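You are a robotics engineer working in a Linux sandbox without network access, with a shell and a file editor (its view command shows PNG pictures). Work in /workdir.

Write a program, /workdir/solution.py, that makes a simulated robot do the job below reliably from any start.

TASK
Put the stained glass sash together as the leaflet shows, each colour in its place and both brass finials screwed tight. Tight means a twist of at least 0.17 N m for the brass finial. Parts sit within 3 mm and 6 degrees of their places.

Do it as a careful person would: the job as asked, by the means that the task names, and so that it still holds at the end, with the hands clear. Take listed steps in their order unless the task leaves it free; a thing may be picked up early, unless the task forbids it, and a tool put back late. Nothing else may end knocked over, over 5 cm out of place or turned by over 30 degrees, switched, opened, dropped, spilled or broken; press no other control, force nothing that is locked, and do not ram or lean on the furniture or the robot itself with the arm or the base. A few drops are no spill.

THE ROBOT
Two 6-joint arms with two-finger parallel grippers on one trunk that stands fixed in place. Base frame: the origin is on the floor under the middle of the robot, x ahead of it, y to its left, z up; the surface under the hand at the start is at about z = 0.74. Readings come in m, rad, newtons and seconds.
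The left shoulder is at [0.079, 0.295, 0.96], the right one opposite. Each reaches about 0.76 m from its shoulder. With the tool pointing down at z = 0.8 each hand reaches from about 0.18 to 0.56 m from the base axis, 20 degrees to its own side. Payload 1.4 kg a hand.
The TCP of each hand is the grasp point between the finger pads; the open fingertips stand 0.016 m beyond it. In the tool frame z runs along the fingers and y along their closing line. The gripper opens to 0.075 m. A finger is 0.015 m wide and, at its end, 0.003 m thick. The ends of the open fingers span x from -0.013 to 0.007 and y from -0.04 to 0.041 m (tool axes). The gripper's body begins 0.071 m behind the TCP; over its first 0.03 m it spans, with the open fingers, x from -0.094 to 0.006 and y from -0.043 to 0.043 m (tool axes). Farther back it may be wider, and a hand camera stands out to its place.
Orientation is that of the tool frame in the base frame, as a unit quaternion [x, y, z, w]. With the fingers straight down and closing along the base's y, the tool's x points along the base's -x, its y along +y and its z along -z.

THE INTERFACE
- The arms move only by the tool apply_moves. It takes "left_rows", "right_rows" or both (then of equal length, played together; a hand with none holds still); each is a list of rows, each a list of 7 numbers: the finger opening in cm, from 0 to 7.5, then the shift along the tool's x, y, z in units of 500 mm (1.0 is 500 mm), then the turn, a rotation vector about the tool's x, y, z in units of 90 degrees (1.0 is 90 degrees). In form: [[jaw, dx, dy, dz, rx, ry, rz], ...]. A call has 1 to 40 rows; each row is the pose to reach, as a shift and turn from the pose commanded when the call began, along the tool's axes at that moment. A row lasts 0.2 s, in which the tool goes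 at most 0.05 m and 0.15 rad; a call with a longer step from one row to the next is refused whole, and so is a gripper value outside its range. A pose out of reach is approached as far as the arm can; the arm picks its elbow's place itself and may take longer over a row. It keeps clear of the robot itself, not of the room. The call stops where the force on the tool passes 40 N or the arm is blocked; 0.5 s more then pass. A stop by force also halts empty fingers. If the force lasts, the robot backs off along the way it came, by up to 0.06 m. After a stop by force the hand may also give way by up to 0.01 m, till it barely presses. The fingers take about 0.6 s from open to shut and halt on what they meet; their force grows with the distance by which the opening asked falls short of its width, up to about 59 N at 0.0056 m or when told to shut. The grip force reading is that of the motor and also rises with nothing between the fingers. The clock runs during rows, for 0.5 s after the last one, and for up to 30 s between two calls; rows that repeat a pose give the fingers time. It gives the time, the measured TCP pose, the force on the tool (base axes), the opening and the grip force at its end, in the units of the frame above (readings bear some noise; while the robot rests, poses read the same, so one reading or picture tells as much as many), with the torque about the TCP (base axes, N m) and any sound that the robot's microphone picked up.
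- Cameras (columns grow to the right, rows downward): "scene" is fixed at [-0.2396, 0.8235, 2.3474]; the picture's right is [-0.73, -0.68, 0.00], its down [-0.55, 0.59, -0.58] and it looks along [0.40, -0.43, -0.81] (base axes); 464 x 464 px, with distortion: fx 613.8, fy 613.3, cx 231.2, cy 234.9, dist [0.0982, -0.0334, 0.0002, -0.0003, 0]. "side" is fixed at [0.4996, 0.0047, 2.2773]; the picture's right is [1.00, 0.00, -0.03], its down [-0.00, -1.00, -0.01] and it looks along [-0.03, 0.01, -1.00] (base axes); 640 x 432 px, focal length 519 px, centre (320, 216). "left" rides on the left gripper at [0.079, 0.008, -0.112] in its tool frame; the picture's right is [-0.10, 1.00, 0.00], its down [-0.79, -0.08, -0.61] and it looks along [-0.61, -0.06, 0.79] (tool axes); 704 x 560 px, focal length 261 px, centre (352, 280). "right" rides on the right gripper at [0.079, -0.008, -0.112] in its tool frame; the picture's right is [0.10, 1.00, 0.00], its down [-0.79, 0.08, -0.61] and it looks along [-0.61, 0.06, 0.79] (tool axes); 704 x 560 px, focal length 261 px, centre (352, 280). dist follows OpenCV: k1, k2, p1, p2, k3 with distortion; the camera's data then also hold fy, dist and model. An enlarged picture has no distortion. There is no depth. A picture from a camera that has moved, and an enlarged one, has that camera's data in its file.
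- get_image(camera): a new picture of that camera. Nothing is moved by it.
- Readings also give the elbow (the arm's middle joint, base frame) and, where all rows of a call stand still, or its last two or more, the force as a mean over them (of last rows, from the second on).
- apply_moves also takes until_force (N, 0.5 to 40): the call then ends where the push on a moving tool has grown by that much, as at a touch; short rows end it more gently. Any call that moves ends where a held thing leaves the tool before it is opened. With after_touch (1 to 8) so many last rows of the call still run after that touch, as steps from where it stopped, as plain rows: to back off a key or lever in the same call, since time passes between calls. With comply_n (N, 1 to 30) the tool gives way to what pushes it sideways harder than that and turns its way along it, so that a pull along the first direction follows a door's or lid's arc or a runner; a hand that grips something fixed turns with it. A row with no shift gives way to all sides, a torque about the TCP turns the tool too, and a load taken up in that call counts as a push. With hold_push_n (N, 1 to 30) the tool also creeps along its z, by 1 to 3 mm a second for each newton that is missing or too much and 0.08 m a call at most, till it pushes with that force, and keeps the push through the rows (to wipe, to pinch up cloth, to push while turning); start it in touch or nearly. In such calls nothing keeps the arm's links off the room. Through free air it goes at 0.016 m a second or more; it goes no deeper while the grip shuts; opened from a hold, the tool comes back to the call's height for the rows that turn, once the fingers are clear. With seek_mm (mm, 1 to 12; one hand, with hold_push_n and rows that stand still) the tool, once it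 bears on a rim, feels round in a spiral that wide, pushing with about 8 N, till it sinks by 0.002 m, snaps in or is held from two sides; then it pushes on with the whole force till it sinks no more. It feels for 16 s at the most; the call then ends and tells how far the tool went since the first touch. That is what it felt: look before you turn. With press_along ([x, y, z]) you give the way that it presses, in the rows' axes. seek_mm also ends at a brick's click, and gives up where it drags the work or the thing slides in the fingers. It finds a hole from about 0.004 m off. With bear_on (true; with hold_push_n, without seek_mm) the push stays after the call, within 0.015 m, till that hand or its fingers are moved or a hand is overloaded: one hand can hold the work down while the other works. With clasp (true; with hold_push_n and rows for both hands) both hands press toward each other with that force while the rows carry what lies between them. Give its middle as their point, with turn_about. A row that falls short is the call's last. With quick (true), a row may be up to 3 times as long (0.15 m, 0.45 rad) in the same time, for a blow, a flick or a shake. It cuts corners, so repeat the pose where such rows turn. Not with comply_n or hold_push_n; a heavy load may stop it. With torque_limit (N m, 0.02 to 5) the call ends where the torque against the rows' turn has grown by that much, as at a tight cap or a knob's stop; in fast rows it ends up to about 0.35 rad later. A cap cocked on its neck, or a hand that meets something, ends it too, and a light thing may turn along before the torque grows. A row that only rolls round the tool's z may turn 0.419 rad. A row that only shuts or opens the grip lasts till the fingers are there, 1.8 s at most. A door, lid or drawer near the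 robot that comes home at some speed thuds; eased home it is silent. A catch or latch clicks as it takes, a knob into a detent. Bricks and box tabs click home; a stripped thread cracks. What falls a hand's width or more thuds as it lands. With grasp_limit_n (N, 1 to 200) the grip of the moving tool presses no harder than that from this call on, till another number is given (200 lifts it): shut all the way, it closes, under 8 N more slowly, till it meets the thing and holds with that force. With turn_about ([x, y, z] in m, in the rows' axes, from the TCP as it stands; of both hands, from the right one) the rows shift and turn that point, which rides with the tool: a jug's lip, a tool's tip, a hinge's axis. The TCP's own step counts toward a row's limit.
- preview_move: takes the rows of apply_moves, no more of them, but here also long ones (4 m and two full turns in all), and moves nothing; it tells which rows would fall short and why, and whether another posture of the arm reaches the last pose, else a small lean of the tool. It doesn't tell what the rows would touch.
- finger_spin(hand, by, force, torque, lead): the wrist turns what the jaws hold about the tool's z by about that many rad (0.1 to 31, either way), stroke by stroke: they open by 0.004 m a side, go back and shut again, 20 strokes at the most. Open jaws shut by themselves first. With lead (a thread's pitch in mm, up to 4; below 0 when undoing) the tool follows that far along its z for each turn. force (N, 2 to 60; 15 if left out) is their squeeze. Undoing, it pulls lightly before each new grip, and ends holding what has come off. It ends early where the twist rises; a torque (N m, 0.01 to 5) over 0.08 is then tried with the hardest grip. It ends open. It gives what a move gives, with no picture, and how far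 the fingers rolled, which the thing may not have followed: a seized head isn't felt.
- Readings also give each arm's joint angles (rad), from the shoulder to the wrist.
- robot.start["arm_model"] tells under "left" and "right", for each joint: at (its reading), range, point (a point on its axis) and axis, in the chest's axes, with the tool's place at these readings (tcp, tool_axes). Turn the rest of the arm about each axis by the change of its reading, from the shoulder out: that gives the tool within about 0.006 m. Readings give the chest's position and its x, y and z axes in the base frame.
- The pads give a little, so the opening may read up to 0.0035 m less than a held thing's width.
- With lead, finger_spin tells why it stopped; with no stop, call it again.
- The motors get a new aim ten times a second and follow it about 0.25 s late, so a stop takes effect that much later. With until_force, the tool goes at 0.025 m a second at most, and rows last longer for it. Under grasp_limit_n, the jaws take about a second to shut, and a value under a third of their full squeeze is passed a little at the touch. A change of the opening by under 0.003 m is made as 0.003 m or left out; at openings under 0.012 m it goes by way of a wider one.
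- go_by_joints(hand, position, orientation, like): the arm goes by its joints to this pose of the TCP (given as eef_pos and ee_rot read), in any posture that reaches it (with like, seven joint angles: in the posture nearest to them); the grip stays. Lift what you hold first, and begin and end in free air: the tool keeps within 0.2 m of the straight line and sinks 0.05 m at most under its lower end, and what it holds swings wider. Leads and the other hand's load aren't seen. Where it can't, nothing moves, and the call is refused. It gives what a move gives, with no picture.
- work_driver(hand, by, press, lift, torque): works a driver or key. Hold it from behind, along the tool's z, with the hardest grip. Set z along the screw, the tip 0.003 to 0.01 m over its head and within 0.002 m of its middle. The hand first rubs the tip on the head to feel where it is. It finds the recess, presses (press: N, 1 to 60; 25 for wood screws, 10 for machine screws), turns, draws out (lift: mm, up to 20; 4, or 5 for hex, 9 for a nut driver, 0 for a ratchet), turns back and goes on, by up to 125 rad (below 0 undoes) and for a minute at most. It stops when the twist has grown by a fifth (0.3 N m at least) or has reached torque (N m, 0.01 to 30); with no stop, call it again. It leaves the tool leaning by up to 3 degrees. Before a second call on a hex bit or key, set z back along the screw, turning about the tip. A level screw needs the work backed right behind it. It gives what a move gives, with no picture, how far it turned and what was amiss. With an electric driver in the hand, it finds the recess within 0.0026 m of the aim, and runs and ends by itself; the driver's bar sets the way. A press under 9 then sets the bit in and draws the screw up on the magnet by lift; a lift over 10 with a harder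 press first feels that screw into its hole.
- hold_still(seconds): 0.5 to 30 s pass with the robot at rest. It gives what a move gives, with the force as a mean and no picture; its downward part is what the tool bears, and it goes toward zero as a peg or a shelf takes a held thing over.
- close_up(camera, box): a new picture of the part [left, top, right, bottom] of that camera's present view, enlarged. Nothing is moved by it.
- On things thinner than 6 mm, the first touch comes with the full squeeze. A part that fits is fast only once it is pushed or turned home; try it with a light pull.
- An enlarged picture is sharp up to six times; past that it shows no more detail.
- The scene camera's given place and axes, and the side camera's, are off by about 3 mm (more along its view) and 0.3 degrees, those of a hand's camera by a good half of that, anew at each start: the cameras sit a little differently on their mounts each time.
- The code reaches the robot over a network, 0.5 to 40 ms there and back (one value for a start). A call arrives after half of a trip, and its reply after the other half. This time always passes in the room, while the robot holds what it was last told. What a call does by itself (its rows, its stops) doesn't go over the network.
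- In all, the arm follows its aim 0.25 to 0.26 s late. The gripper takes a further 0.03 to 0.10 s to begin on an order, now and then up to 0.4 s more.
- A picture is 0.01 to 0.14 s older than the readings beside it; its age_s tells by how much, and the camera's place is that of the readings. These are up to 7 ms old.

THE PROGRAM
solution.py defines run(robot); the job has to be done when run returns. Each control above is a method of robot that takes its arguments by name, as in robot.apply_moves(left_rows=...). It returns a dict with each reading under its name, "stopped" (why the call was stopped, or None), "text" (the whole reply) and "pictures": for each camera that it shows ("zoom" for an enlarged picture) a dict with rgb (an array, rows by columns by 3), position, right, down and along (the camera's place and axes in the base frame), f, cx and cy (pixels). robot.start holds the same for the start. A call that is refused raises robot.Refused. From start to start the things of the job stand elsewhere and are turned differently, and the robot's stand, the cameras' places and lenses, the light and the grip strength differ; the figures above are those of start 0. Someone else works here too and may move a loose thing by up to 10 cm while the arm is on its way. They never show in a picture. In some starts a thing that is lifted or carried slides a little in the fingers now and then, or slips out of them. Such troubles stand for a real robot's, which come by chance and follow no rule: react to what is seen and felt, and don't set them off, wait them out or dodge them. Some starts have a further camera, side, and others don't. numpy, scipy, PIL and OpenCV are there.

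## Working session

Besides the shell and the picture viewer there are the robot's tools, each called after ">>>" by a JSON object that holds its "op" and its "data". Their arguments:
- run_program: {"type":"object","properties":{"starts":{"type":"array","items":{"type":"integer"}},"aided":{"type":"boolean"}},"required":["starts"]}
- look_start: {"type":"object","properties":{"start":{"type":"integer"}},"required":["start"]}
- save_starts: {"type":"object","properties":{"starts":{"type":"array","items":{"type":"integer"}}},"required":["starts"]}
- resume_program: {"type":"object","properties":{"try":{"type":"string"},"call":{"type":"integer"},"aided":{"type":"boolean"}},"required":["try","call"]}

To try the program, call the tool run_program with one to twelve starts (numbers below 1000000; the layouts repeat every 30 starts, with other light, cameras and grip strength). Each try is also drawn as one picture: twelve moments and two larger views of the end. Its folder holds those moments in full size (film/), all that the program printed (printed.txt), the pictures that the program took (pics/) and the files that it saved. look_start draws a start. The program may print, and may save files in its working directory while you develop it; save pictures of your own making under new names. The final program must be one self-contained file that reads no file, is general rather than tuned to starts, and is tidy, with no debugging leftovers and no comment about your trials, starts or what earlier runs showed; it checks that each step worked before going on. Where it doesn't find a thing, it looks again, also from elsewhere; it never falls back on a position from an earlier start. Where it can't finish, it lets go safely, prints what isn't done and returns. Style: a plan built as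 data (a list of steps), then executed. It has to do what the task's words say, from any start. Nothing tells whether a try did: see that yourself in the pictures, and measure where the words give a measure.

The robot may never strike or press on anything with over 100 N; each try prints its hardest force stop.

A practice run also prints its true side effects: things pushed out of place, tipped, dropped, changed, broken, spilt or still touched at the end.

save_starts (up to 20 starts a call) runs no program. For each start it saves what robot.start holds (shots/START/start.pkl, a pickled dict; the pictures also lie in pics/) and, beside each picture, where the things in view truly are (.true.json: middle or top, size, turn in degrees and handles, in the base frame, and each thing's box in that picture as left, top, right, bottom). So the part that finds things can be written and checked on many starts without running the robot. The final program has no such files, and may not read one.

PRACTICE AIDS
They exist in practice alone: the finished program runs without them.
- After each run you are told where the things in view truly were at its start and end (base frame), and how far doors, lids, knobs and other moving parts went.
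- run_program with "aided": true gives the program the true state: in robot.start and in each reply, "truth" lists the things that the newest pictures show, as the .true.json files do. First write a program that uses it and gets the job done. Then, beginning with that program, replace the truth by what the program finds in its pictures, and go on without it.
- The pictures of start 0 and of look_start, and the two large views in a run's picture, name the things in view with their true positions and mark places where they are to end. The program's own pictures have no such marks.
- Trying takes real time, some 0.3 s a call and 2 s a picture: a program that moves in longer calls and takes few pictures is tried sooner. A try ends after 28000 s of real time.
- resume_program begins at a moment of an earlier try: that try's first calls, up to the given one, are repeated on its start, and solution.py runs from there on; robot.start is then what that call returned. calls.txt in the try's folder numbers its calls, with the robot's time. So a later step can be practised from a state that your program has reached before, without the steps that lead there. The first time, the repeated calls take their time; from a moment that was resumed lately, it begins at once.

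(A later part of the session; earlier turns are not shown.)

```bash
cd /workdir; cat src/f_search.py src/g_grasps.py
```

```text
# ---------------------------------------------------------------------------------------------------------------------
# Searching. Pixels are sorted by their hue, as log(red / green) and log(blue / green) less those of the table; a group of
# parts is then tried at many poses against the pixels that no known body explains.

HUES = np.array([[TABLE, 0, 0], [TABLE, 0.08, -0.07], [PAPER, 0.22, -0.14], [PAPER, 0.34, -0.27], [WOOD, 0.52, -0.46],
                 [WOOD, 0.66, -0.62], [BRASS, 0.18, -0.4], [BRASS, 0.22, -0.6], [BRASS, 0.38, -0.66], [BRASS, 0.5, -0.98],
                 [YELLOW, 0.53, -1.35], [RED, 1.35, -0.2], [GREEN, -0.6, -0.65], [BLUE, -0.15, 0.45]])
FINIAL_LYING = shift([-7.5 * MM, 0, 12.3 * MM]) @ turn(Y, np.pi / 2)
FINIAL_NOSE_DOWN = shift([-6.9 * MM, 0, 17 * MM]) @ turn(Y, 113 * DEG)
RESTS = {"finial": [FINIAL_LYING, FINIAL_NOSE_DOWN, np.eye(4)],
         "cross bar": [np.eye(4), shift([0, 7 * MM, 10 * MM]) @ turn(X, np.pi / 2)],
         "head rail": [np.eye(4), shift([0, 10 * MM, 15 * MM]) @ turn(X, np.pi / 2)],
         "upright": [shift([-85 * MM, 0, 10 * MM]) @ turn(Y, np.pi / 2), shift([0, 85 * MM, 12 * MM]) @ turn(X, np.pi / 2)],
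         **{colour + " pane": [shift([0, 32 * MM, 2 * MM]) @ turn(X, np.pi / 2)] for colour in GLASS}}
CONTENTS = {"rack": [("blue pane", shift([0, k * RACK_PITCH * MM, 6 * MM])) for k in (-1, 0, 1)],
            "block": [("upright", shift([0, s * 35 * MM, 6 * MM])) for s in (-1, 1)]}
Sighting = namedtuple("Sighting", "eye rays depths evidence")
SPOTS = grid(np.arange(0.1, 1.2, 0.01), np.arange(-1, 1, 0.01), [TABLE_Z]).reshape(110, 200, 3)


def rest_of(kind, T):
    """The way of lying or standing that is nearest to a pose."""
    rest = max(RESTS.get(kind, [np.eye(4)]), key=lambda rest: abs(rest[2, :3] @ T[2, :3]))
    return turn(X, np.pi * (rest[2, :3] @ T[2, :3] < 0)) @ rest


def at_rest(kind, T):
    """The pose in which a body comes to rest on the table when it is let go at T."""
    rest = rest_of(kind, T)
    T = T @ inverse(rest)
    yaw = np.arctan2(T[1, 0] - T[0, 1], T[0, 0] + T[1, 1])
    T = shift([*T[:2, 3], 0]) @ turn(Z, yaw % np.pi if kind == "frame" else yaw) @ rest
    return shift((TABLE_Z - apply(T, SHAPES[kind].vertices)[:, 2].min()) * Z) @ T


def log_colours(view):
    logs = np.log(cv2.blur(view.rgb, (3, 3)) + np.float32(8))
    return logs - logs[..., [1]] * [1, 0, 1]


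def at_points(view, image, points, outside):
    """What an image of a view holds at points of the room."""
    pixels, depths = view.project(points)
    column, row = np.moveaxis(np.clip(np.rint(pixels), 0, view.size - 1).astype(int), -1, 0)
    return np.where(view.shows(pixels, depths), image[row, column], outside)


def table_colour(view):
    points = grid(np.arange(0.3, 0.6, 0.01), np.arange(-0.5, 0.5, 0.01), [TABLE_Z])
    colours = np.column_stack([at_points(view, channel, points, np.nan) for channel in np.moveaxis(log_colours(view), -1, 0)])
    colours = colours[~np.isnan(colours[:, 0])]
    return np.median(colours[np.argsort(colours[:, 0] - colours[:, 2])[:len(colours) // 2]], axis=0)


def materials_in(view):
    """The material of each pixel. What is grey and dark may be the robot, and so may hide anything."""
    colours = log_colours(view) - view.camera.table_colour
    labels = HUES[cdist(colours[..., ::2].reshape(-1, 2), HUES[:, 1:]).argmin(axis=1), 0].astype(np.uint8).reshape(colours.shape[:2])
    return np.where((labels == PAPER) & (colours[..., 1] < 0.15), np.uint8(UNKNOWN), labels)


def silhouette(view, parts):
    """The pixels that some solids, each with its pose, cover."""
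    covered = np.zeros(view.size[::-1], np.uint8)
    for solids, T in parts:
        for hull in solids.hulls:
            pixels, depths = view.project(apply(T, hull.points))
            if depths.min() > 0.03:
                cv2.fillConvexPoly(covered, cv2.convexHull(np.rint(pixels).astype(np.int32)), 1)
    return covered


def unexplained(view, labels, scene):
    """The materials of the pixels, with those of the known parts blanked out; glass before a wooden part stays."""
    poses, size = scene.poses(scene.all("leaflet")), 2 * int(view.f / 130) + 1
    for wooden, kept in ((True, [TABLE, *GLASS.values()]), (False, [TABLE])):
        covered = silhouette(view, [(body.shape.rough, T) for body, T in poses.items() if (body.shape.material == WOOD) == wooden])
        labels = np.where((cv2.dilate(covered, np.ones((size, size))) > 0) & ~np.isin(labels, kept), np.uint8(UNKNOWN), labels)
    return labels


def stray_patch(scene, view, labels, material):
    """The pixels of the largest patch of a material that shows over the table where no known body has it."""
    marks = unexplained(view, labels, scene) == material
    marks &= silhouette(view, [(stand.shape, stand.pose()) for stand in scene.all("leaflet")]) == 0
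    pixels = np.argwhere(marks)[:, ::-1]
    rays, eye = view.rays(pixels), view.camera.pose()[:3, 3]
    marks[marks] = scene.inside_table(eye + rays * (TABLE_Z - eye[2]) / np.minimum(rays[:, 2:], -1e-6)) > 0.01
    _, pieces, sizes, _ = cv2.connectedComponentsWithStats(cv2.morphologyEx(np.uint8(marks), cv2.MORPH_CLOSE, np.ones((5, 5))))
    return np.argwhere(pieces == 1 + np.argmax([*sizes[1:, -1], 0]))[:, ::-1]


def box_hits(poses, box, origin, rays):
    """Where each ray enters a box at each of many poses, as a multiple of the ray; infinite where it misses."""
    t = np.float32(box[[0, -1], None, None] - apply(inverse(poses), [origin])).swapaxes(2, 3) / np.float32(rays @ poses[:, :3, :3]).swapaxes(1, 2)
    enter, leave = np.minimum(*t).max(axis=1), np.maximum(*t).min(axis=1)
    return np.where(enter < leave, enter, np.inf)


def sighting(scene, view, labels, material, pixels):
    """Rays in and round some pixels of a view: how far each gets, and how much it speaks for an unknown part in its way."""
    border = 0.3 * np.ptp(pixels, axis=0).max() + 10
    pixels = grid(*np.linspace(*np.clip([pixels.min(axis=0) - border, pixels.max(axis=0) + border], 0, view.size - 1), 44).T)
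    rays, seen = view.rays(pixels), labels[tuple(np.rint(pixels).astype(int).T[::-1])]
    depths, known = scene.cast(view.camera, rays)
    evidence = np.select([seen == UNKNOWN, seen == material], [0.0, known != material], -1.0)
    return Sighting(view.camera.pose()[:3, 3], rays, depths, evidence / max(np.sum(evidence > 0), 40))


def covering_pose(scene, sightings, shape, random):
    """For a part that may stand or lean anyhow: the pose, bred from random ones, that best bears out these sightings, lies low
    and doesn't pass through anything; and its score, 1 at best."""
    def scores(poses):
        points = apply(poses, np.vstack([shape.skin, shape.inner]) - shape.centre)
        overlap = -np.minimum(gaps(points, 0, standing), points[..., 2].min(axis=1) - TABLE_Z).clip(max=0)
        covered = [(box_hits(poses, shape.box - shape.centre, seen.eye, seen.rays) < seen.depths) @ seen.evidence for seen in sightings]
        return np.mean(covered, axis=0) - 30 * overlap - 1.5 * (poses[:, 2, 3] - TABLE_Z)

    standing, (eye, rays, _, evidence) = scene.poses(), sightings[0]
    sights = random.choice(rays[evidence == evidence.max()], (2, 3000)).mean(axis=0)
    poses = shift(eye + sights * (TABLE_Z + random.uniform(0, 0.07, (3000, 1)) - eye[2]) / sights[:, 2:])
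    poses[:, :3, :3] = Rotation.from_quat(random.normal(size=(3000, 4))).as_matrix()
    for spread in np.geomspace(0.012, 0.001, 14):
        poses = poses[np.argsort(-scores(poses))]
        marks = np.column_stack([poses[:, :3, 3], shape.radius * np.abs(poses[:, :3, :3]).reshape(-1, 9)])
        best = poses[np.sort(np.unique(np.round(marks / (0.008 + spread)), axis=0, return_index=True)[1])[:40]]
        poses, noise = np.tile(best, (12, 1, 1)), spread * random.normal(size=(2, 12 * len(best), 3)) * random.uniform(size=(12 * len(best), 1))
        poses[len(best):, :3, 3] += noise[0, len(best):]
        poses[len(best):, :3, :3] = Rotation.from_rotvec(1.5 * noise[1, len(best):] / shape.radius).as_matrix() @ poses[len(best):, :3, :3]
    return best[0] @ shift(-shape.centre), scores(best[:1])[0]


def look_alikes(kind, T):
    """The poses that fill about the same box as T and can be told apart by their edges; of equal ones, the one right way up."""
    centre, flips = shift(SHAPES[kind].centre), np.array([np.eye(4), *[turn(axis, np.pi) for axis in (X, Y, Z)]])
    if kind == "upright":
        return [T @ centre @ flip @ roll @ inverse(centre) for flip in flips[:2] for roll in turn(Z, [0, np.pi / 2])]
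    return [max(T @ centre @ flips @ inverse(centre), key=lambda T: T[2, 1] + T[2, 2])]


def largest_patch(marks):
    """The spots of SPOTS that make up the largest solid patch of the marked ones."""
    _, pieces, sizes, _ = cv2.connectedComponentsWithStats(cv2.morphologyEx(np.uint8(marks), cv2.MORPH_OPEN, np.ones((4, 4))))
    return SPOTS[pieces == 1 + np.argmax([*sizes[1:, -1], 0])]


class Template:
    """Points in a body at rest and in those it carries, which should show their materials, and points round it, which shouldn't."""

    def __init__(self, group, rest):
        self.group, self.rest, self.material = group, rest, group[0].shape.material
        parts = [(body.shape, rest @ inverse(group[0].pose()) @ body.pose()) for body in group]
        self.inner = [(shape.material, apply(T, shape.inner)) for shape, T in parts]
        self.corners = np.vstack([apply(T, shape.box) for shape, T in parts])
        foot = bounding_box(self.corners[:8])[[0, 2, 6, 4]] * [1, 1, 0]
        self.radius = np.linalg.norm(np.ptp(foot, axis=0)) / 2
        foot += np.sign(foot - foot.mean(axis=0)) * 0.014
        self.ring = np.vstack([along(a, b, self.radius / 3) for a, b in zip(foot, np.roll(foot, 1, axis=0))])

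    def scores(self, view, maps, spots, yaws):
        """How well the pixels bear out each pose, by spot and yaw; 1 at best."""
        def mean(material, points):
            turned = apply(turn(Z, yaws), points)
            return np.vstack([at_points(view, maps[material], some[:, None, None] + turned, 0).mean(axis=-1)
                              for some in np.array_split(spots, 1 + len(spots) * turned.size // 1000000)])

        inside = np.mean([mean(material, points) for material, points in self.inner], axis=0)
        return (inside - 0.7 * mean(PAPER, self.ring)) * np.minimum(1, mean(TABLE, self.ring) / 0.4)

    def search(self, scene, view, labels):
        """The best few poses on the table, each with its score."""
        labels = unexplained(view, labels, scene)
        maps = {TABLE: labels == TABLE, PAPER: np.isin(labels, (self.material, PAPER))}
        for material, _ in self.inner:
            matching = np.isin(labels, [BRASS, *GLASS.values()] if material in GLASS.values() else material)
            maps[material] = cv2.GaussianBlur(np.where(matching, 1, -1.0 * np.isin(labels, (TABLE, PAPER))), (0, 0), 1)
        step, size = max(self.radius / 14, 4 * MM), int(view.f * self.radius) | 1
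        spots, yaws = grid(np.arange(0.15, 0.95, step), np.arange(-0.8, 0.8, step), [TABLE_Z]), np.arange(0, 2 * np.pi, step / self.radius)
        near = np.min([cv2.dilate(np.uint8(maps[material] > 0.3), np.ones((size, size))) for material in (self.material, TABLE)], axis=0)
        spots = spots[(at_points(view, near, spots + 0.01 * Z, 0) > 0) & (scene.inside_table(spots) > self.radius ** 2 * 2)]
        spots = spots[gaps(spots[:, None], 0, {stand: stand.pose() for stand in scene.all("leaflet")}) > 6 * MM]
        scores = self.scores(view, maps, spots, yaws) if len(spots) else np.zeros(1)
        found = []
        while len(found) < 4 and scores.max() > 0.1:
            k, j = np.unravel_index(scores.argmax(), scores.shape)
            fine_spots, fine_yaws = spots[k] + step / 3 * grid(range(-3, 4), range(-3, 4), [0]), yaws[j] + np.linspace(-1, 1, 7) * step / self.radius
            fine = self.scores(view, maps, fine_spots, fine_yaws)
            best = np.unravel_index(fine.argmax(), fine.shape)
            found.append((fine[best], shift(fine_spots[best[0]]) @ turn(Z, fine_yaws[best[1]])))
            scores[np.linalg.norm(spots - spots[k], axis=1) < max(0.025, self.radius / 4)] = 0
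        return found

    def refined(self, scene, view, labels, T):
        """For a small part in a close view, the pose near T whose silhouette covers most of what isn't table."""
        labels = unexplained(view, labels, scene)
        evidence = np.select([labels == self.material, labels == TABLE], [1, -1], 0.1).astype(np.float32)
        shape, best = self.group[0].shape, (0, T)
        for P in T @ turn(Z, np.arange(0, 360, 10) * DEG):
            drawn = silhouette(view, [(shape, P @ self.rest)])
            x, y, w, h = cv2.boundingRect(drawn)
            if drawn.any():
                _, score, _, (left, top) = cv2.minMaxLoc(cv2.matchTemplate(evidence, np.float32(drawn[y:y + h, x:x + w]), cv2.TM_CCORR))
                rays = view.rays(view.project(P[None, :3, 3])[0] + [[0, 0], [left - x, top - y]])
                way = np.diff(rays / rays[:, 2:] * (TABLE_Z - view.camera.pose()[2, 3]), axis=0)[0]
                if score > best[0] and np.linalg.norm(way) < 0.03:
                    best = score, shift(way) @ P
        return best[1]


def glass_of(view, labels, T):
    """The kind of the pane that stands at T."""
    seen = at_points(view, labels, apply(T, grid(np.linspace(-0.03, 0.03, 15), [0], np.linspace(0.04, 0.06, 6))), UNKNOWN)
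    return max(GLASS, key=lambda colour: np.sum(seen == GLASS[colour])) + " pane"


# ---------------------------------------------------------------------------------------------------------------------
# Grasps: poses of the tool in a part's axes. A rough grasp isn't square to the part; it serves only to fetch it nearer.

Grasps = namedtuple("Grasps", "poses points widths openings costs rough")
FINGERTIP, PADS = np.array([1.5, 0, 16]) * MM, np.zeros(3)
MASSES = {"frame": 0.38, "rail": 0.11, "upright": 0.04, "finial": 0.07, "bar": 0.01, "pane": 0.05, "block": 0.11}


def grasp_family(width, points, tilts, yaws=(0, 180), leans=(0,), best_tilt=0, by=FINGERTIP, cost=0.0, rough_opening=None,
                 axes=np.eye(4)):
    """Grasps that bring the tool's point 'by' to one of the points (mm); a tilt turns the fingers away from the camera."""
    angles = grid(yaws, tilts, leans)
    point, (yaw, tilt, lean) = np.repeat(points, len(angles), axis=0), np.tile(angles.T, len(points))
    poses = shift(point * MM) @ turn(Z, yaw * DEG) @ turn(X, lean * DEG) @ turn(Y, np.pi - tilt * DEG) @ shift(-by)
    each = np.ones(len(poses))
    return Grasps(inverse(axes) @ poses, apply(inverse(axes), point * MM), width * MM * each, min((rough_opening or width + 16) * MM, OPEN) * each,
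                  cost + ((tilt - best_tilt) / 45) ** 2 + (lean / 12) ** 2, each * bool(rough_opening) > 0)


def joined(*families):
    return Grasps(*map(np.concatenate, zip(*families)))


def chosen(grasps, which):
    return Grasps(*(field[which] for field in grasps))


def askew(angle):
    return angle, -angle, 180 + angle, 180 - angle


def presses(kind, rest):
    """Ways to bear on a lying part with shut fingers, in order to drag it. Slanted fingers reach past its middle, lest it roll."""
    box, yaws = apply(rest, SHAPES[kind].box), range(0, 360, 15)
    ways = joined(grasp_family(0, [0 * Z], (0, 15, 30, 45), yaws),
                  grasp_family(0, [0 * Z], [0], yaws, (-60, -52, -40, 40, 52, 60), by=FINGERTIP - 0.013 * Z))
    lowest = (apply(ways.poses, SHUT_HAND[:, :3])[..., 2] - SHUT_HAND[:, 3]).min(axis=1)
    points = box.mean(axis=0) + np.outer(np.ptp(box[:, 2]) / 2 + 3.5 * MM - lowest, Z)
    return Grasps(inverse(rest) @ shift(points) @ ways.poses, apply(inverse(rest), points), ways.widths, ways.widths, ways.costs, ~ways.rough)


def make_grasps():
    stiles, shaft, tilts = grid((-134.5, 134.5), [0], (70, 105, 140)), grid([0], [0], (75, 95, 115, 135)), np.arange(-30, 51, 5)
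    slots, lying = (-RACK_PITCH, 0, RACK_PITCH), dict(by=FINGERTIP / 2, axes=FINIAL_LYING)
    upright, *lying_upright = (joined(grasp_family(24, shaft, angles, best_tilt=best, by=by),
                                      grasp_family(20, shaft, angles, (90, 270), best_tilt=best, by=by, cost=0.1))
                               for angles, best, by in ((np.arange(-55, 56, 10), 25, PADS), (np.arange(60, 131, 10), 80, 0.75 * FINGERTIP),
                                                        (np.arange(-130, -59, 10), -50, 0.75 * FINGERTIP)))
    by_the_ends = [grasp_family(65.7, points, (-50, -36, 36, 44, 50, 52, 54, 55, 68), (90, 270), cost=5, rough_opening=75, axes=turn(Z, yaw) @ rest)
                   for points, rest in zip(([[0, -8, 7], [0, -8.5, 10]], [[0, -5, 16]]), RESTS["cross bar"]) for yaw in (0, np.pi)]
    pane = grasp_family(4, grid(np.arange(-24, 25, 3), [0], [54]), np.arange(-15, 41, 5), best_tilt=10)
    by_the_edges = [grasp_family(64, grid((-28, 0, 28), [0], [0.8 + 6.5 * abs(np.sin(tilt * DEG))]), [tilt], axes=RESTS["red pane"][0])
                    for tilt in tilts]
    rail = joined(grasp_family(30, grid(np.arange(-90, 91, 15), [0], [6]), np.arange(-20, 41, 10)),
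                  grasp_family(30, grid((-60, 0, 60), [0], [10.5]), (-10, 10, 30), leans=(-20, -10, 10, 20), cost=1, rough_opening=46),
                  grasp_family(30, grid((-60, 0, 60), [0], [10]), (20, 35, 45), askew(20), (-14, 0, 14), cost=2, rough_opening=58),
                  grasp_family(30, grid((-60, 0, 60), [0], [11]), (35, 45), askew(35), (-8, 0, 8), cost=4, rough_opening=72),
                  grasp_family(20, grid(np.arange(-90, 91, 30), [0], [20]), np.arange(-20, 41, 10), rough_opening=35, axes=RESTS["head rail"][1]))
    return {
        "upright": upright, "lying upright": joined(*lying_upright),
        "cross bar": joined(grasp_family(20, grid(np.arange(-18, 19, 6), [0], [7.5]), tilts, best_tilt=10),
                            grasp_family(20, [[0, 0, 7.5]], tilts[2::2], leans=(-17, -9, 9, 17), cost=1, rough_opening=33),
                            grasp_family(20, [[0, 0, 7.5]], tilts[6::2], askew(20), (-9, 0, 9), cost=2, rough_opening=46),
                            grasp_family(20, [[0, 0, 7]], tilts[6::2], askew(40), cost=4, rough_opening=66),
                            grasp_family(20, grid((-26, 26), [0], [9]), (-35, -25, 35, 45, 50, 53), cost=2, rough_opening=36),
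                            grasp_family(14, [[0, 0, 8]], tilts, rough_opening=30, axes=RESTS["cross bar"][1]), *by_the_ends),
        "block": grasp_family(60, grid([0], (-30, 0, 30), [10]), np.arange(-20, 41, 10), (90, 270)),
        "head rail": rail._replace(costs=rail.costs + 15 * np.abs(rail.points[:, 0])),
        "finial": joined(grasp_family(24, [[0, 0, 5.5]], [0], np.arange(0, 360, 30)),
                         grasp_family(24, [[0, 0, 9]], (-20, 20, 30, 40), np.arange(0, 360, 30), by=FINGERTIP / 2),
                         grasp_family(24, [[0, 0, 15]], tilts, **lying),
                         grasp_family(24, [[0, 0, 17]], tilts[::2], leans=(-22, -11, 11, 22), rough_opening=36, **lying),
                         grasp_family(24, [[0, 0, 15]], tilts, askew(15), cost=1, rough_opening=44, **lying),
                         grasp_family(24, [[0, 0, 16]], tilts[6::2], askew(20), (-12, 12), cost=1, rough_opening=44, **lying),
                         grasp_family(24, [[0, 0, 15]], tilts, askew(30), cost=2, rough_opening=46, **lying),
                         grasp_family(32, [[8.5, 0, 15]], tilts, (90, 270), cost=3, rough_opening=52, **lying)),
        "frame": joined(grasp_family(40, grid(np.arange(-30, 31, 15), [0], [13]), np.arange(-10, 31, 10)),
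                        grasp_family(27, stiles, np.arange(-10, 71, 10), (90, 270), best_tilt=30, by=PADS, cost=0.5),
                        grasp_family(24, stiles, np.arange(0, 71, 10), best_tilt=30, by=PADS, cost=3)),
        "rack": grasp_family(19.8, grid((-20, 0, 20), slots, [11]), np.arange(-20, 31, 10), leans=(-8, -4, 0, 4, 8)),
        "hooked pane": grasp_family(16, grid([0], slots, [56]), (0, 10), leans=(-30, -22, -14, 14, 22, 30), rough_opening=34),
        "standing pane": joined(pane, grasp_family(4, grid((-22, 22), [0], [48]), (-60, -52, -45, -38, -30, 30, 38, 45, 52, 60))),
        "lying pane": joined(*by_the_edges), **{name + " pane": pane for name in GLASS}}


GRASPS = make_grasps()
SCREWING_GRASPS = grasp_family(24, [[0, 0, 5.5]], (0, 8, 16), [0]).poses


def posture_costs(q):
    """Grows near the ends of the joints; infinite for postures out of reach."""
    tight = np.maximum(0, [0.75 - q[..., 2], 4 * (q[..., 3] - 1.42), np.abs(q[..., 5]) - 1.75])
    return np.nan_to_num(2 * tight.sum(axis=0), nan=np.inf, posinf=np.inf)
```

```bash
cd /workdir; cat src/l_main.py; tail -40 scratch/st/rmz164.log | cut -c1-220
```

```text
# ---------------------------------------------------------------------------------------------------------------------
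# The job: its tasks, what is done when one of them fails, and the plan.

Task = namedtuple("Task", "words action arguments")
ATTEMPTS = 12


class Builder(Worker):
    def __init__(self, robot):
        super().__init__(robot)
        self.site, self.stand, self.seated = np.eye(4), np.eye(4), {}

    def open_steps(self):
        return [step for step in STEPS if step not in self.seated or self.seated[step].carrier is not self.frame]

    def frame_leans(self):
        return self.frame.pose()[2, 3] > TABLE_Z + 4 * MM

    def free_frame(self):
        """Takes a frame that leans on something back to where it last stood level, and looks which part has strayed."""
        way = self.planner.heavy_move(self.frame, self.stand, self.scene.poses())
        if not way:
            raise Trouble("the frame leans on something")
        self.carry(way)
        for part in [body for body in self.scene.bodies if body.kind in RESTS and not body.carrier]:
            self.refind(part, [(None, part.relative())])
        self.look_round(0, True)

    def prepare(self):
        """Brings the frame to where the hands reach its seats, and the parts to where they can be taken. Where a rough grasp
        leaves a thing isn't known beforehand, so the rest is then planned anew."""
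        for _ in range(8):
            if self.frame_leans():
                self.free_frame()
            self.stand = at_rest("frame", self.frame.pose())
            self.site, moves = self.planner.best_preparation(self.open_steps(), self.site)
            for move in moves:
                if move.holder:
                    self.transfer(move, SHELVING)
                else:
                    self.carry(move)
                if move.grasp.rough or self.frame_leans():
                    break
            else:
                return

    def fetch(self, step):
        """The way to take a step's part and set it in; where there is none, things are moved first. Only then may
        a like part from another holder take its place."""
        for prepared, gap in enumerate(LEAST_GAPS):
            standing, self.planner.least_gap = self.scene.poses(), gap
            parts = [part for other, part in self.planner.jobs(self.open_steps(), standing) if other.kind == step.kind]
            way = first_of(self.planner.fitting(step, part, standing) for part in parts if prepared or part.carrier is parts[0].carrier)
            if way:
                return way
            self.prepare()
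        raise Trouble(f"no hand can bring the {step.kind} to its seat")

    def sits(self, step):
        T = inverse(seat_of(step)) @ self.seated[step].relative()
        return np.linalg.norm(T[:2, 3]) < 2.5 * MM and T[2, 3] < 2.5 * MM and T[2, 2] > np.cos(5 * DEG)

    def install(self, step):
        """Sets a part into the frame and sees that it sits there. One that was left stuck is drawn out and set in again."""
        if step in self.open_steps():
            way = self.fetch(step)
            self.seated[step] = way.body
        else:
            part = self.seated[step]
            self.locate([part], self.watch_any(part), leeway=1.5)
            way = not self.sits(step) and self.planner.fitting(step, part, self.scene.poses())
        if way:
            self.transfer(way, step)
        if not self.sits(step):
            raise Trouble(f"the {step.kind} doesn't sit in its place")

    def tighten(self, step):
        self.screw(step, self.seated[step])

    def put_back(self, body):
        """Brings a rack or the block back to where it stood, in stages if need be."""
        home = self.origins[body][1]
        x, y, yaw = grid(*[np.arange(-0.03, 0.031, 0.006)] * 2, (0, -0.2, 0.2)).T
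        order = np.argsort(np.hypot(x, y) + 0.03 * np.abs(yaw))
        goals = (home @ shift(np.column_stack([x, y, 0 * x])) @ turn(Z, yaw))[order[np.hypot(x, y)[order] < 0.031]]
        for gap in LEAST_GAPS:
            away, standing, self.planner.least_gap = as_twist(inverse(home) @ body.pose()), self.scene.poses(), gap
            if np.linalg.norm(away[:3]) < 0.04 and abs(away[5]) < 24 * DEG:
                return
            way = self.planner.carrying(body, standing, goals) or self.planner.carrying(body, standing, between(home, body.pose(), 8)[:5])
            if way:
                self.carry(way)
        raise Trouble(f"the {body} isn't back in its place")

    def tidy(self):
        for body in self.scene.all("rack") + self.scene.all("block"):
            if body in self.origins:
                self.put_back(body)
        for arm in self.arms:
            self.travel(arm, REST)

    def put_away(self, arm, body):
        """Gets rid of what a hand holds: back into its holder, or onto the table."""
        holder, local = self.whereabouts[body][-1]
        if body.kind in LEVEL_LOADS:
            return self.set_down(arm, at_rest(body.kind, body.pose()) @ inverse(body.relative()), arm.width + 16 * MM)
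        self.extract(arm, body)
        if holder:
            try:
                return self.insert(Fitting(SHELVING, arm, body, holder, local))
            except Lost:
                self.extract(arm, body)
        places = self.planner.free_places(body, rest_of(body.kind, local) if not holder else np.eye(4), [self.scene.poses()])
        tools = np.vstack([local[None][:not holder], places[:300]]) @ inverse(body.relative())
        q = arm.solve(shift([[[0, 0, 0]], [[0, 0, 0.02]]]) @ tools, margin=0.5)
        for k in np.flatnonzero(~np.isnan(q).any(axis=(0, 2))):
            if hand_gaps(arm, q[:, k], arm.width + 16 * MM, self.scene.poses([body]), 3 * MM).min() > 0:
                self.travel(arm, q[1, k])
                return self.set_down(arm, tools[k], arm.width + 16 * MM)
        raise Trouble(f"there is no place to put the {body}")

    def refind(self, body, places):
        """Looks for a body in the places where it may be, and failing that all over the table."""
        for carrier, local in places:
            body.put(carrier, local, doubt(1, 1) * bool(carrier))
            eyes = self.watch_any(body)
            try:
                if eyes:
                    return self.locate([body], eyes, leeway=1.5, needed=PROVEN / SEEN_WELL)
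            except Lost:
                pass
        self.lose(body)

    def recover(self, trouble):
        """Empties and frees the hands, and finds again what has been moved or dropped."""
        lost = {}
        if isinstance(trouble, Lost) and not isinstance(trouble.body.carrier, Arm):
            lost = {body: [(body.carrier, body.relative())] for body in (trouble.body.carrier, trouble.body) if body}
        for arm in self.arms:
            body = self.scene.held(arm)
            if body:
                if body.kind != "rack":
                    arm.grip(0)
                if arm.width > EMPTY:
                    self.put_away(arm, body)
                    continue
                arm.burden, lost[body] = [], self.whereabouts.pop(body)
                body.put(*lost[body][-1], doubt(1, 1))
            if hand_gaps(arm, arm.q[None], 0, self.scene.poses())[0] < 0.012:
                arm.grip(max(arm.jaw, arm.width + 10 * MM * (arm.jaw == 0)))
                self.withdraw(arm, way_out(arm.pose()))
        for body, places in lost.items():
            if body in self.scene.bodies:
                self.refind(body, places)
        self.look_round(0, True)

    def achieve(self, task):
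        """Tries a task, and again after each failure has been dealt with. Tells whether it got done."""
        trouble = None
        for attempt in range(ATTEMPTS):
            try:
                if trouble:
                    self.recover(trouble)
                self.planner.variety = min(0.4 * attempt, 1.5)
                task.action(self, *task.arguments)
                return True
            except (Trouble, ValueError, IndexError) as failure:
                trouble = failure
                print(f"Couldn't {task.words} yet: {trouble}.")
        return False

    def give_up(self):
        """Lets go of what is still held and clears the hands, as far as that can be done safely."""
        self.missing = []
        self.achieve(Task("empty the hands", Builder.recover, [None]))
        self.achieve(PLAN[-1])


PLAN = [
    Task("find the parts", Builder.survey, []),
    Task("bring the frame and the parts in reach", Builder.prepare, []),
    *[Task(f"set in the {step.kind} at {step.x} mm", Builder.install, [step]) for step in STEPS if step.kind != "finial"],
    *[Task(f"{words} the finial at {step.x} mm", action, [step]) for step in STEPS if step.kind == "finial"
      for words, action in (("put on", Builder.install), ("tighten", Builder.tighten))],
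    Task("put the racks back and clear the hands", Builder.tidy, []),
]


def run(robot):
    builder = Builder(robot)
    for number, task in enumerate(PLAN):
        if not builder.achieve(task):
            builder.give_up()
            print("Not done:", "; ".join(task.words for task in PLAN[number:]))
            return
    print("The sash is put together and both finials are tight.")
[324 0s w2200] site (33,-4,90) bad 1.0 3s fraR
[324 0s w2204] site (36,4,90) bad 1.0 4s croR fraL
[324 0s w2207] site (33,-9,90) bad 1.0 3s fraR
[324 0s w2210] site (33,-3,-260) bad 1.0 3s fraL
[324 0s w2214] site (33,5,90) bad 1.0 4s heaL fraR
[324 0s w2215] site (34,-1,-270) bad 1.0 2s 
[324 0s w2217] site (34,-1,-270) bad 1.0 2s 
[324 0s w2220] site (33,-0,80) bad 1.0 3s fraL
[324 0s w2224] site (35,-4,80) bad 1.0 4s croR fraR
[324 0s w2227] site (34,-9,80) bad 1.0 3s fraR
[324 0s w2229] site (35,-0,90) bad 1.0 3s fraR
[324 0s w2232] site (33,-4,90) bad 1.0 2s fraR
[324 0s w2237] site (36,4,80) bad 1.0 5s croR croL fraL
[324 0s w2239] site (34,-1,-270) bad 1.0 1s 
[324 0s w2240] site (34,-1,-270) bad 1.0 1s 
[324 0s w2243] site (35,1,90) bad 1.0 2s fraR
[324 0s w2245] site (33,-5,90) bad 1.0 2s fraR
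[324 0s w2249] site (33,2,-260) bad 1.0 3s heaL fraL
[324 0s w2252] site (33,-10,80) bad 1.0 3s fraL
[324 0s w2256] site (33,-1,-260) bad 1.0 3s heaL fraL
[324 0s w2259] site (35,-1,80) bad 1.0 4s croL fraL
[324 0s w2261] site (34,-1,-270) bad 1.0 2s 
[324 0s w2263] site (34,-1,-270) bad 1.0 2s 
[324 0s w2267] site (36,-0,-260) bad 1.0 4s croL heaL fraL
[324 0s w2271] site (34,1,90) bad 1.0 3s heaL fraR
[324 0s w2273] site (33,-5,80) bad 1.0 2s fraR
[324 0s w2276] site (35,2,80) bad 1.0 2s fraL
[324 0s w2278] site (34,-8,80) bad 1.0 2s fraL
[324 0s w2282] site (37,1,90) bad 1.0 4s croR fraR
[324 0s w2282] ### Couldn't set in the blue pane at -87.4 mm yet: no hand can bring the blue pane to its seat.
[324 0s w2282]     at install > fetch
[324 0s w2282] CARRY rack to (58,31,-84)
[324 0s w2282] take rack left hand grasp [ -21.  -60.   27. -180.    0.    0.]  at [50.2 31.  75. ]
[326 0s w2282]   look l rack 0.60 d[0. 0. 0. 0. 0. 0.]
[328 0s w2282]   look l rack 0.60 d[0. 0. 0. 0. 0. 0.]
[333 0s w2282]   settle 4 [ 1.5   1.07 -0.06] -> [ 1.52  0.19 -0.13] [ 0.1  -0.15 -0.05]
[334 0s w2282]   width 17.3 force 0
[341 0s w2282]   look l rack 0.60 d[-0.  0.  0.  0.  0.  0.]
[341 0s w2282]   down at (58,31,-86)
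[343 0s w2283] END 6 {'go_by_joints': [70, 0.0, 0], 'apply_moves': [10355, 0.25000000000000006, 65166], 'close_up': [4111, 0.01, 0], 'get_image': [332, 0.0, 0]} cpu 2244.113869102
```

```bash
cd /workdir; cat src/k_work.py
```

```text
# ---------------------------------------------------------------------------------------------------------------------
# Handling: taking a part, setting it down, setting it into a seat, and screwing a finial down.

PECKS = np.array([[0, 0], [0, 0], [0.7, 0], [-0.7, 0], [0, 0.6], [0, -0.6], [1.4, 0], [-1.4, 0]]) * MM
EMPTY, STROKE_OPENING, DRAG_PRESS, SHOULDER_LIFT = 1.2 * MM, 36 * MM, 5, np.array([0, -0.03, 0, 0, 0, 0])
Stroke = namedtuple("Stroke", "grip pace torque")
RUNNING_STROKE, FIRM_STROKE, PITCH = Stroke(25, 0.04, 0.22), Stroke(45, 0.008, 0.24), 1 * MM


def is_tight(strokes):
    """Judges by the firm strokes, newest first, each as the height before it and whether it reached the torque. A tight finial
    lies on the head rail and has stopped the hand twice, or has sunk no more in five strokes."""
    heights, stops = zip(*strokes) if strokes else ((), ())
    return sum(stops[:2]) == 2 and heights[0] < 0.25 * MM or len(heights) > 4 and heights[0] < 2.5 * MM and heights[4] - heights[0] < 0.2 * MM


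def squared(body, local, grasp):
    """The pose that a body takes in the hand when the fingers press it square and into their middle."""
    across = local[1, :3]
    if body.kind == "finial" and abs(across[2]) < 0.8:
        across = unit(across * [1, 1, 0])
    else:
        across = np.sign(across) * (np.abs(across) == np.abs(across).max())
    point, axis = apply(local, [grasp.points])[0], np.cross(local[:3, :3] @ across, Y)
    return shift(point * [1, 0, 1]) @ turn(unit(axis), np.arcsin(np.linalg.norm(axis))) @ shift(-point) @ local


def backed_off(tool, length):
    return shift(length * way_out(tool)) @ tool


class Fitting:
    """A part on its way to a goal in a holder. Its seat is the middle of its underside there, in the holder's axes."""

    def __init__(self, step, arm, part, holder, goal):
        box = apply(goal, part.shape.box)
        self.step, self.arm, self.part, self.holder, self.goal = step, arm, part, holder, goal
        self.socket, self.length = shift([*box[:, :2].mean(axis=0), box[:, 2].min()]), np.ptp(box[:, 0]) / 2
        self.twist, self.lever = inverse(self.socket) @ goal, max(0.03, self.length)
        self.entry, self.inside = step.entry * MM, step.inside * MM

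    def seat(self, height=0.0):
        return self.holder.pose() @ self.socket @ shift(height * Z)

    def tool(self, height, aside=(0, 0)):
        return self.seat(height) @ shift([*aside, 0]) @ self.twist @ inverse(self.part.relative())

    def foot(self):
        return (self.part.relative() @ inverse(self.twist))[:3, 3]

    def height(self):
        return (inverse(self.seat()) @ self.part.pose() @ inverse(self.twist))[2, 3]

    def slant(self):
        return np.arccos(min(1, (inverse(self.seat()) @ self.part.pose() @ inverse(self.twist))[2, 2]))

    def release(self):
        """The height down to which the hand can follow the part."""
        grasp, fall = self.twist @ inverse(self.part.relative()), self.step.fall * MM
        return fall and min(lowest_heights(self.step, grasp[None], self.arm.width + 3 * MM)[0], fall)

    def spots(self):
        """The places to look at closely, each as the corners of a box."""
        boxes = [span(0.02, x * MM) for x in (-STUD_X, STUD_X)] if self.step.kind == "head rail" else [span(2 * self.length)]
        return [apply(self.seat(self.entry), grid(xs, span(0.02), (-0.005, 0.02))) for xs in boxes]


class Worker(Surveyor):
    def __init__(self, robot):
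        super().__init__(robot)
        self.frame = self.groups[0][0]
        self.planner, self.origins, self.whereabouts = Planner(self.scene, self.frame), {}, {}

    def settle(self, arm, target, point=FINGERTIP, within=0.7 * MM, yaw_weight=0.04):
        """Steers till a point of the tool is over its place."""
        for _ in range(4):
            miss, twist = arm.miss(target, point), as_twist(target @ inverse(arm.pose()))[3:]
            if np.linalg.norm(miss * [1, 1, 0.25]) < within and np.linalg.norm(twist * [0.04, 0.04, yaw_weight]) < within:
                break
            arm.steer(target, point, yaw_weight)

    def take(self, way):
        """Closes a hand on a body, looking at it on the way."""
        arm, body, grasp = way.arm, way.body, way.grasp
        if min(hand_gaps(arm, arm.q[None], opening, self.scene.poses())[0] for opening in (0, grasp.openings)) < 8 * MM:
            self.travel(arm, REST)
        arm.jaw = arm.width = grasp.openings
        self.travel(arm, arm.solve(backed_off(body.pose() @ grasp.poses, 0.045), margin=0.7))
        for length in (0.016, 0):
            expected = inverse(arm.pose()) @ body.pose() @ grasp.poses
            spot = apply(body.pose(), grasp.points + grid(*[span(min(0.12, 2 * body.shape.radius))] * 3))
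            self.locate([body], [arm], [spot], hidden=not length)
            surprise = as_twist(inverse(arm.pose() @ expected) @ body.pose() @ grasp.poses)
            if np.linalg.norm(surprise * np.repeat([1, 0.05], 3)) > 8 * MM + length / 2:
                raise Trouble(f"the {body} stands a little elsewhere")
            arm.glide(backed_off(body.pose() @ grasp.poses, length))
        self.settle(arm, body.pose() @ grasp.poses, within=1.2 * MM)
        self.origins.setdefault(body, (body.carrier, body.relative()))
        if body.kind == "rack":
            arm.grip(grasp.widths - 2.5 * MM * (not grasp.rough), 12)
        else:
            arm.grip(0)
        if not -3 * MM < arm.width - grasp.widths < 3 * MM + 8 * MM * grasp.rough or arm.width < EMPTY < grasp.widths:
            arm.grip(grasp.openings)
            raise Lost(body)
        self.whereabouts[body] = [(body.carrier, body.relative())]
        local = inverse(arm.pose()) @ body.pose()
        body.put(arm, local if slides(body, grasp) else squared(body, local, grasp), doubt(0.3, 0.3))
        unsettle(body, 4 if grasp.rough else 1.5)
        if not grasp.widths:
            arm.burden = [(5, LINKS[5] + FINGERTIP, -DRAG_PRESS / 9.81)]
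        elif not slides(body, grasp):
            arm.burden = [(5, LINKS[5] + apply(body.relative(), [body.shape.centre])[0], MASSES[body.kind.split()[-1]])]

    def extract(self, arm, body):
        """Lifts a held part straight up till it is free, or as far as the arm can; at the end of its reach, from the shoulder."""
        lifts = shift(np.arange(0.01, 0.17, 0.005)[:, None] * Z)
        lifts = lifts[~np.isnan(arm.solve(lifts @ arm.pose(), margin=0.3)).any(axis=1)]
        if not len(lifts):
            return arm.follow([arm.q + SHOULDER_LIFT], 0.008, learn=False)
        free = gaps(apply(lifts @ body.pose(), body.shape.skin), 0, self.scene.poses([body])) > 8 * MM
        arm.trace((lifts @ arm.pose())[:np.r_[free, True].argmax() + 1], 0.008, learn=False)

    def let_go(self, arm, opening):
        arm.burden = []
        arm.follow([arm.q], 0.01, learn=False)
        arm.grip(opening)

    def set_down(self, arm, tool, opening):
        """Lowers what a hand holds onto the table, lets go, and looks where it has come to rest."""
        body, tool = self.scene.held(arm), shift(-1.5 * MM * Z) @ tool
        if np.linalg.norm(arm.miss(tool)) > 4 * MM:
            arm.glide(tool, 0.006, learn=False)
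        arm.steer(tool, FINGERTIP, learn=False)
        T = at_rest(body.kind, body.pose())
        self.let_go(arm, opening)
        body.put(None, T)
        body.jog(2, 2)
        self.whereabouts.pop(body)
        self.withdraw(arm, way_out(arm.pose()))
        self.locate([body], [arm], leeway=1)

    def carry(self, way):
        """Takes a body and sets it down on the table."""
        arm, body, grasp, level = way.arm, way.body, way.grasp, stays_level(way.body, way.grasp)
        path = self.planner.level_path(arm, body, grasp, self.scene.poses(), way.goal) if level else way.goal[None]
        if path is None:
            raise Trouble(f"there is no free way for the {body}")
        load = apply(inverse(grasp.poses), load_points(self.scene, body))
        if arm_gaps(arm, arm.solve(path @ grasp.poses, margin=0), arm.other.balls(), load).min() < ARMS_APART + 0.08:
            self.travel(arm.other, REST)
        self.take(way)
        tool = way.goal @ (grasp.poses if level or grasp.rough else inverse(body.relative()))
        if level:
            arm.glide(path[0] @ grasp.poses, 0.006, learn=False)
            arm.trace(path @ grasp.poses, 0.008, learn=False)
        else:
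            self.extract(arm, body)
            self.travel(arm, arm.solve(shift(0.02 * Z) @ tool, margin=0.5))
            if not grasp.rough:
                self.locate([body], [arm])
                tool = way.goal @ inverse(body.relative())
        self.set_down(arm, tool, grasp.openings)

    def align(self, fitting, eyes, height):
        """Brings the part over its entry, by eye."""
        arm = fitting.arm
        for _ in range(3):
            self.settle(arm, fitting.tool(height), fitting.foot(), 0.6 * MM, fitting.lever)
            foreseen = fitting.tool(height)
            self.locate([fitting.part, fitting.holder], eyes, fitting.spots(), leeway=0.5)
            if np.linalg.norm(apply(inverse(foreseen) @ fitting.tool(height), [fitting.foot()]) - fitting.foot()) < 1.2 * MM:
                break

    def is_square(self, fitting, eyes):
        """Looks whether the part has stayed upright; one that rests on a rim with one end turns in the fingers instead."""
        with contextlib.suppress(Lost):
            self.locate([fitting.part, fitting.holder], eyes, fitting.spots(), leeway=1)
        return fitting.slant() < 4 * DEG

    def enter(self, fitting, eyes, start, aside, pushes):
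        """Lowers the part in short steps till it is inside; where it sticks, pushes and wiggles it. Tells whether it got in."""
        arm, foot, stalls = fitting.arm, fitting.foot(), 0
        self.settle(arm, fitting.tool(start, aside), foot, 0.4 * MM, fitting.lever)
        while fitting.height() > fitting.inside:
            before = fitting.height()
            caught = before < fitting.entry - 2 * MM
            if stalls < 2:
                arm.steer(fitting.tool(before - (3.5 + 2 * stalls) * MM, aside), foot, fitting.lever, learn=False)
            elif (stalls < 4 and pushes or stalls < 6 and caught) and (stalls > 2 or self.is_square(fitting, eyes)):
                wiggle = (-1) ** stalls * min(stalls, 4) * fitting.seat()[:3, 0]
                centring = np.clip(arm.miss(fitting.tool(before), foot) / MM, -1, 1) * [2.5, 2.5, 0]
                arm.press(-min(3 * stalls - 2, 7) * Z + caught * (wiggle + centring), foot)
            else:
                return False
            stalls = 0 if before - fitting.height() > (1 if stalls < 2 else 2.5) * MM else stalls + 1
        return self.is_square(fitting, eyes)

    def lower(self, fitting):
        """Lowers the part as far as the hand can follow it. Tells whether it got deep enough to be let go."""
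        arm, end = fitting.arm, fitting.release()
        for _ in range(6):
            before = fitting.height()
            if before < end + 1.5 * MM:
                break
            arm.glide(fitting.tool(max(end, before - 0.04)), 0.007, learn=False)
            if before - fitting.height() < 1 * MM:
                arm.press(-6 * Z, fitting.foot())
                if before - fitting.height() < 2 * MM:
                    break
        return fitting.height() < max(end + 4 * MM, 0.7 * fitting.entry)

    def insert(self, fitting):
        """Brings a held part to its seat, watched by the other hand's camera, and lets it go in there."""
        arm, part, holder = fitting.arm, fitting.part, fitting.holder
        self.travel(arm, arm.solve(fitting.tool(fitting.entry + 0.022), margin=0.5))
        busy = arm.solve(np.array([fitting.tool(fitting.entry), fitting.tool(fitting.release())]), margin=0)
        eyes = [arm] + self.watch(arm.other, np.vstack(fitting.spots()), busy, arm.pose()[:3, 1])
        self.locate([part, holder], eyes, [corners(part, holder)])
        self.align(fitting, eyes, fitting.entry + (15 if fitting.step.fall or fitting.entry > 0.06 else 7) * MM)
        self.whereabouts[part].insert(0, (holder, fitting.goal))
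        start = fitting.entry + 3 * MM
        for attempt, aside in enumerate(PECKS):
            if self.enter(fitting, eyes, start, aside, attempt > 1) and self.lower(fitting):
                break
            start = min(fitting.entry, fitting.height() + fitting.length * fitting.slant() + 2 * MM) + 3 * MM
            arm.glide(fitting.tool(start + 2 * MM), 0.005, learn=False)
            self.locate([part, holder], eyes, fitting.spots(), leeway=1)
        else:
            raise Trouble(f"the {part} doesn't go in")
        self.let_go(arm, arm.width + 13 * MM)
        part.put(*self.whereabouts.pop(part)[0], doubt([0.5, 0.5, 3], 0.7))
        self.withdraw(arm, Z)
        self.locate([part], [arm] + self.watch(arm.other, corners(part), along=arm.pose()[:3, 1]), leeway=1.5)

    def transfer(self, way, step):
        """Takes a part and sets it into a holder."""
        self.take(way)
        self.extract(way.arm, way.body)
        self.insert(Fitting(step, way.arm, way.body, way.holder, way.goal))

    def twist(self, arm, tools, grip, pace, torque):
        """Grips a finial, turns it through these poses and lets go. Tells whether the torque was reached on the way."""
        self.settle(arm, tools[0], within=1 * MM)
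        arm.grip(0, grip)
        if abs(arm.width - 24 * MM) > 3 * MM:
            raise Trouble("the fingers didn't close on the finial")
        try:
            arm.trace(shift(-1 * MM * Z) @ tools[1:], pace, learn=False, torque_limit=torque)
        except Stopped:
            pass
        reason = arm.reply["stopped"] or ""
        arm.grip(STROKE_OPENING)
        return "torque grew" in reason

    def screw(self, step, finial):
        """Runs a finial down its stud in strokes; just over the head rail, goes on with slow, firm ones till it is tight."""
        arm, turns = stroke_for(self.frame.pose() @ seat_of(step), self.arms)
        if len(turns) < 10:
            raise Trouble("no hand reaches the finial")
        fitting = Fitting(step, arm, finial, self.frame, seat_of(step, -THREAD * MM))
        arm.jaw = arm.width = STROKE_OPENING
        self.travel(arm, arm.solve(fitting.seat(0.035) @ turns[0], margin=0.5))
        eyes = [arm] + self.watch(arm.other, fitting.spots()[0], arm.solve(fitting.seat() @ turns[::6], margin=0), arm.pose()[:3, 0])
        self.locate([finial, self.frame], eyes, fitting.spots(), leeway=1.5)
        arm.glide(fitting.seat(fitting.height()) @ turns[0])
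        stopped, firm_strokes = False, []
        for _ in range(1200 // len(turns)):
            height = fitting.height()
            free_run = np.sum(STROKE_STEP * np.arange(len(turns)) < 2 * np.pi * (height - 0.5 * MM) / PITCH)
            firm = stopped or free_run < 10
            tools = fitting.seat(height) @ turns[:12 if firm else free_run]
            stopped = self.twist(arm, tools, *(FIRM_STROKE if firm else RUNNING_STROKE))
            firm_strokes = [(height, stopped), *firm_strokes] if firm else []
            if is_tight(firm_strokes):
                return self.withdraw(arm, Z)
            reached = np.argmax(np.trace(inverse(arm.pose()) @ tools, axis1=1, axis2=2))
            arm.trace(tools[reached::-1], 0.09, quick=True)
            finial.loosen(doubt([0, 0, 1], 0))
            self.locate([finial, self.frame], eyes, fitting.spots(), leeway=1)
        raise Trouble("the finial doesn't get tight")
```

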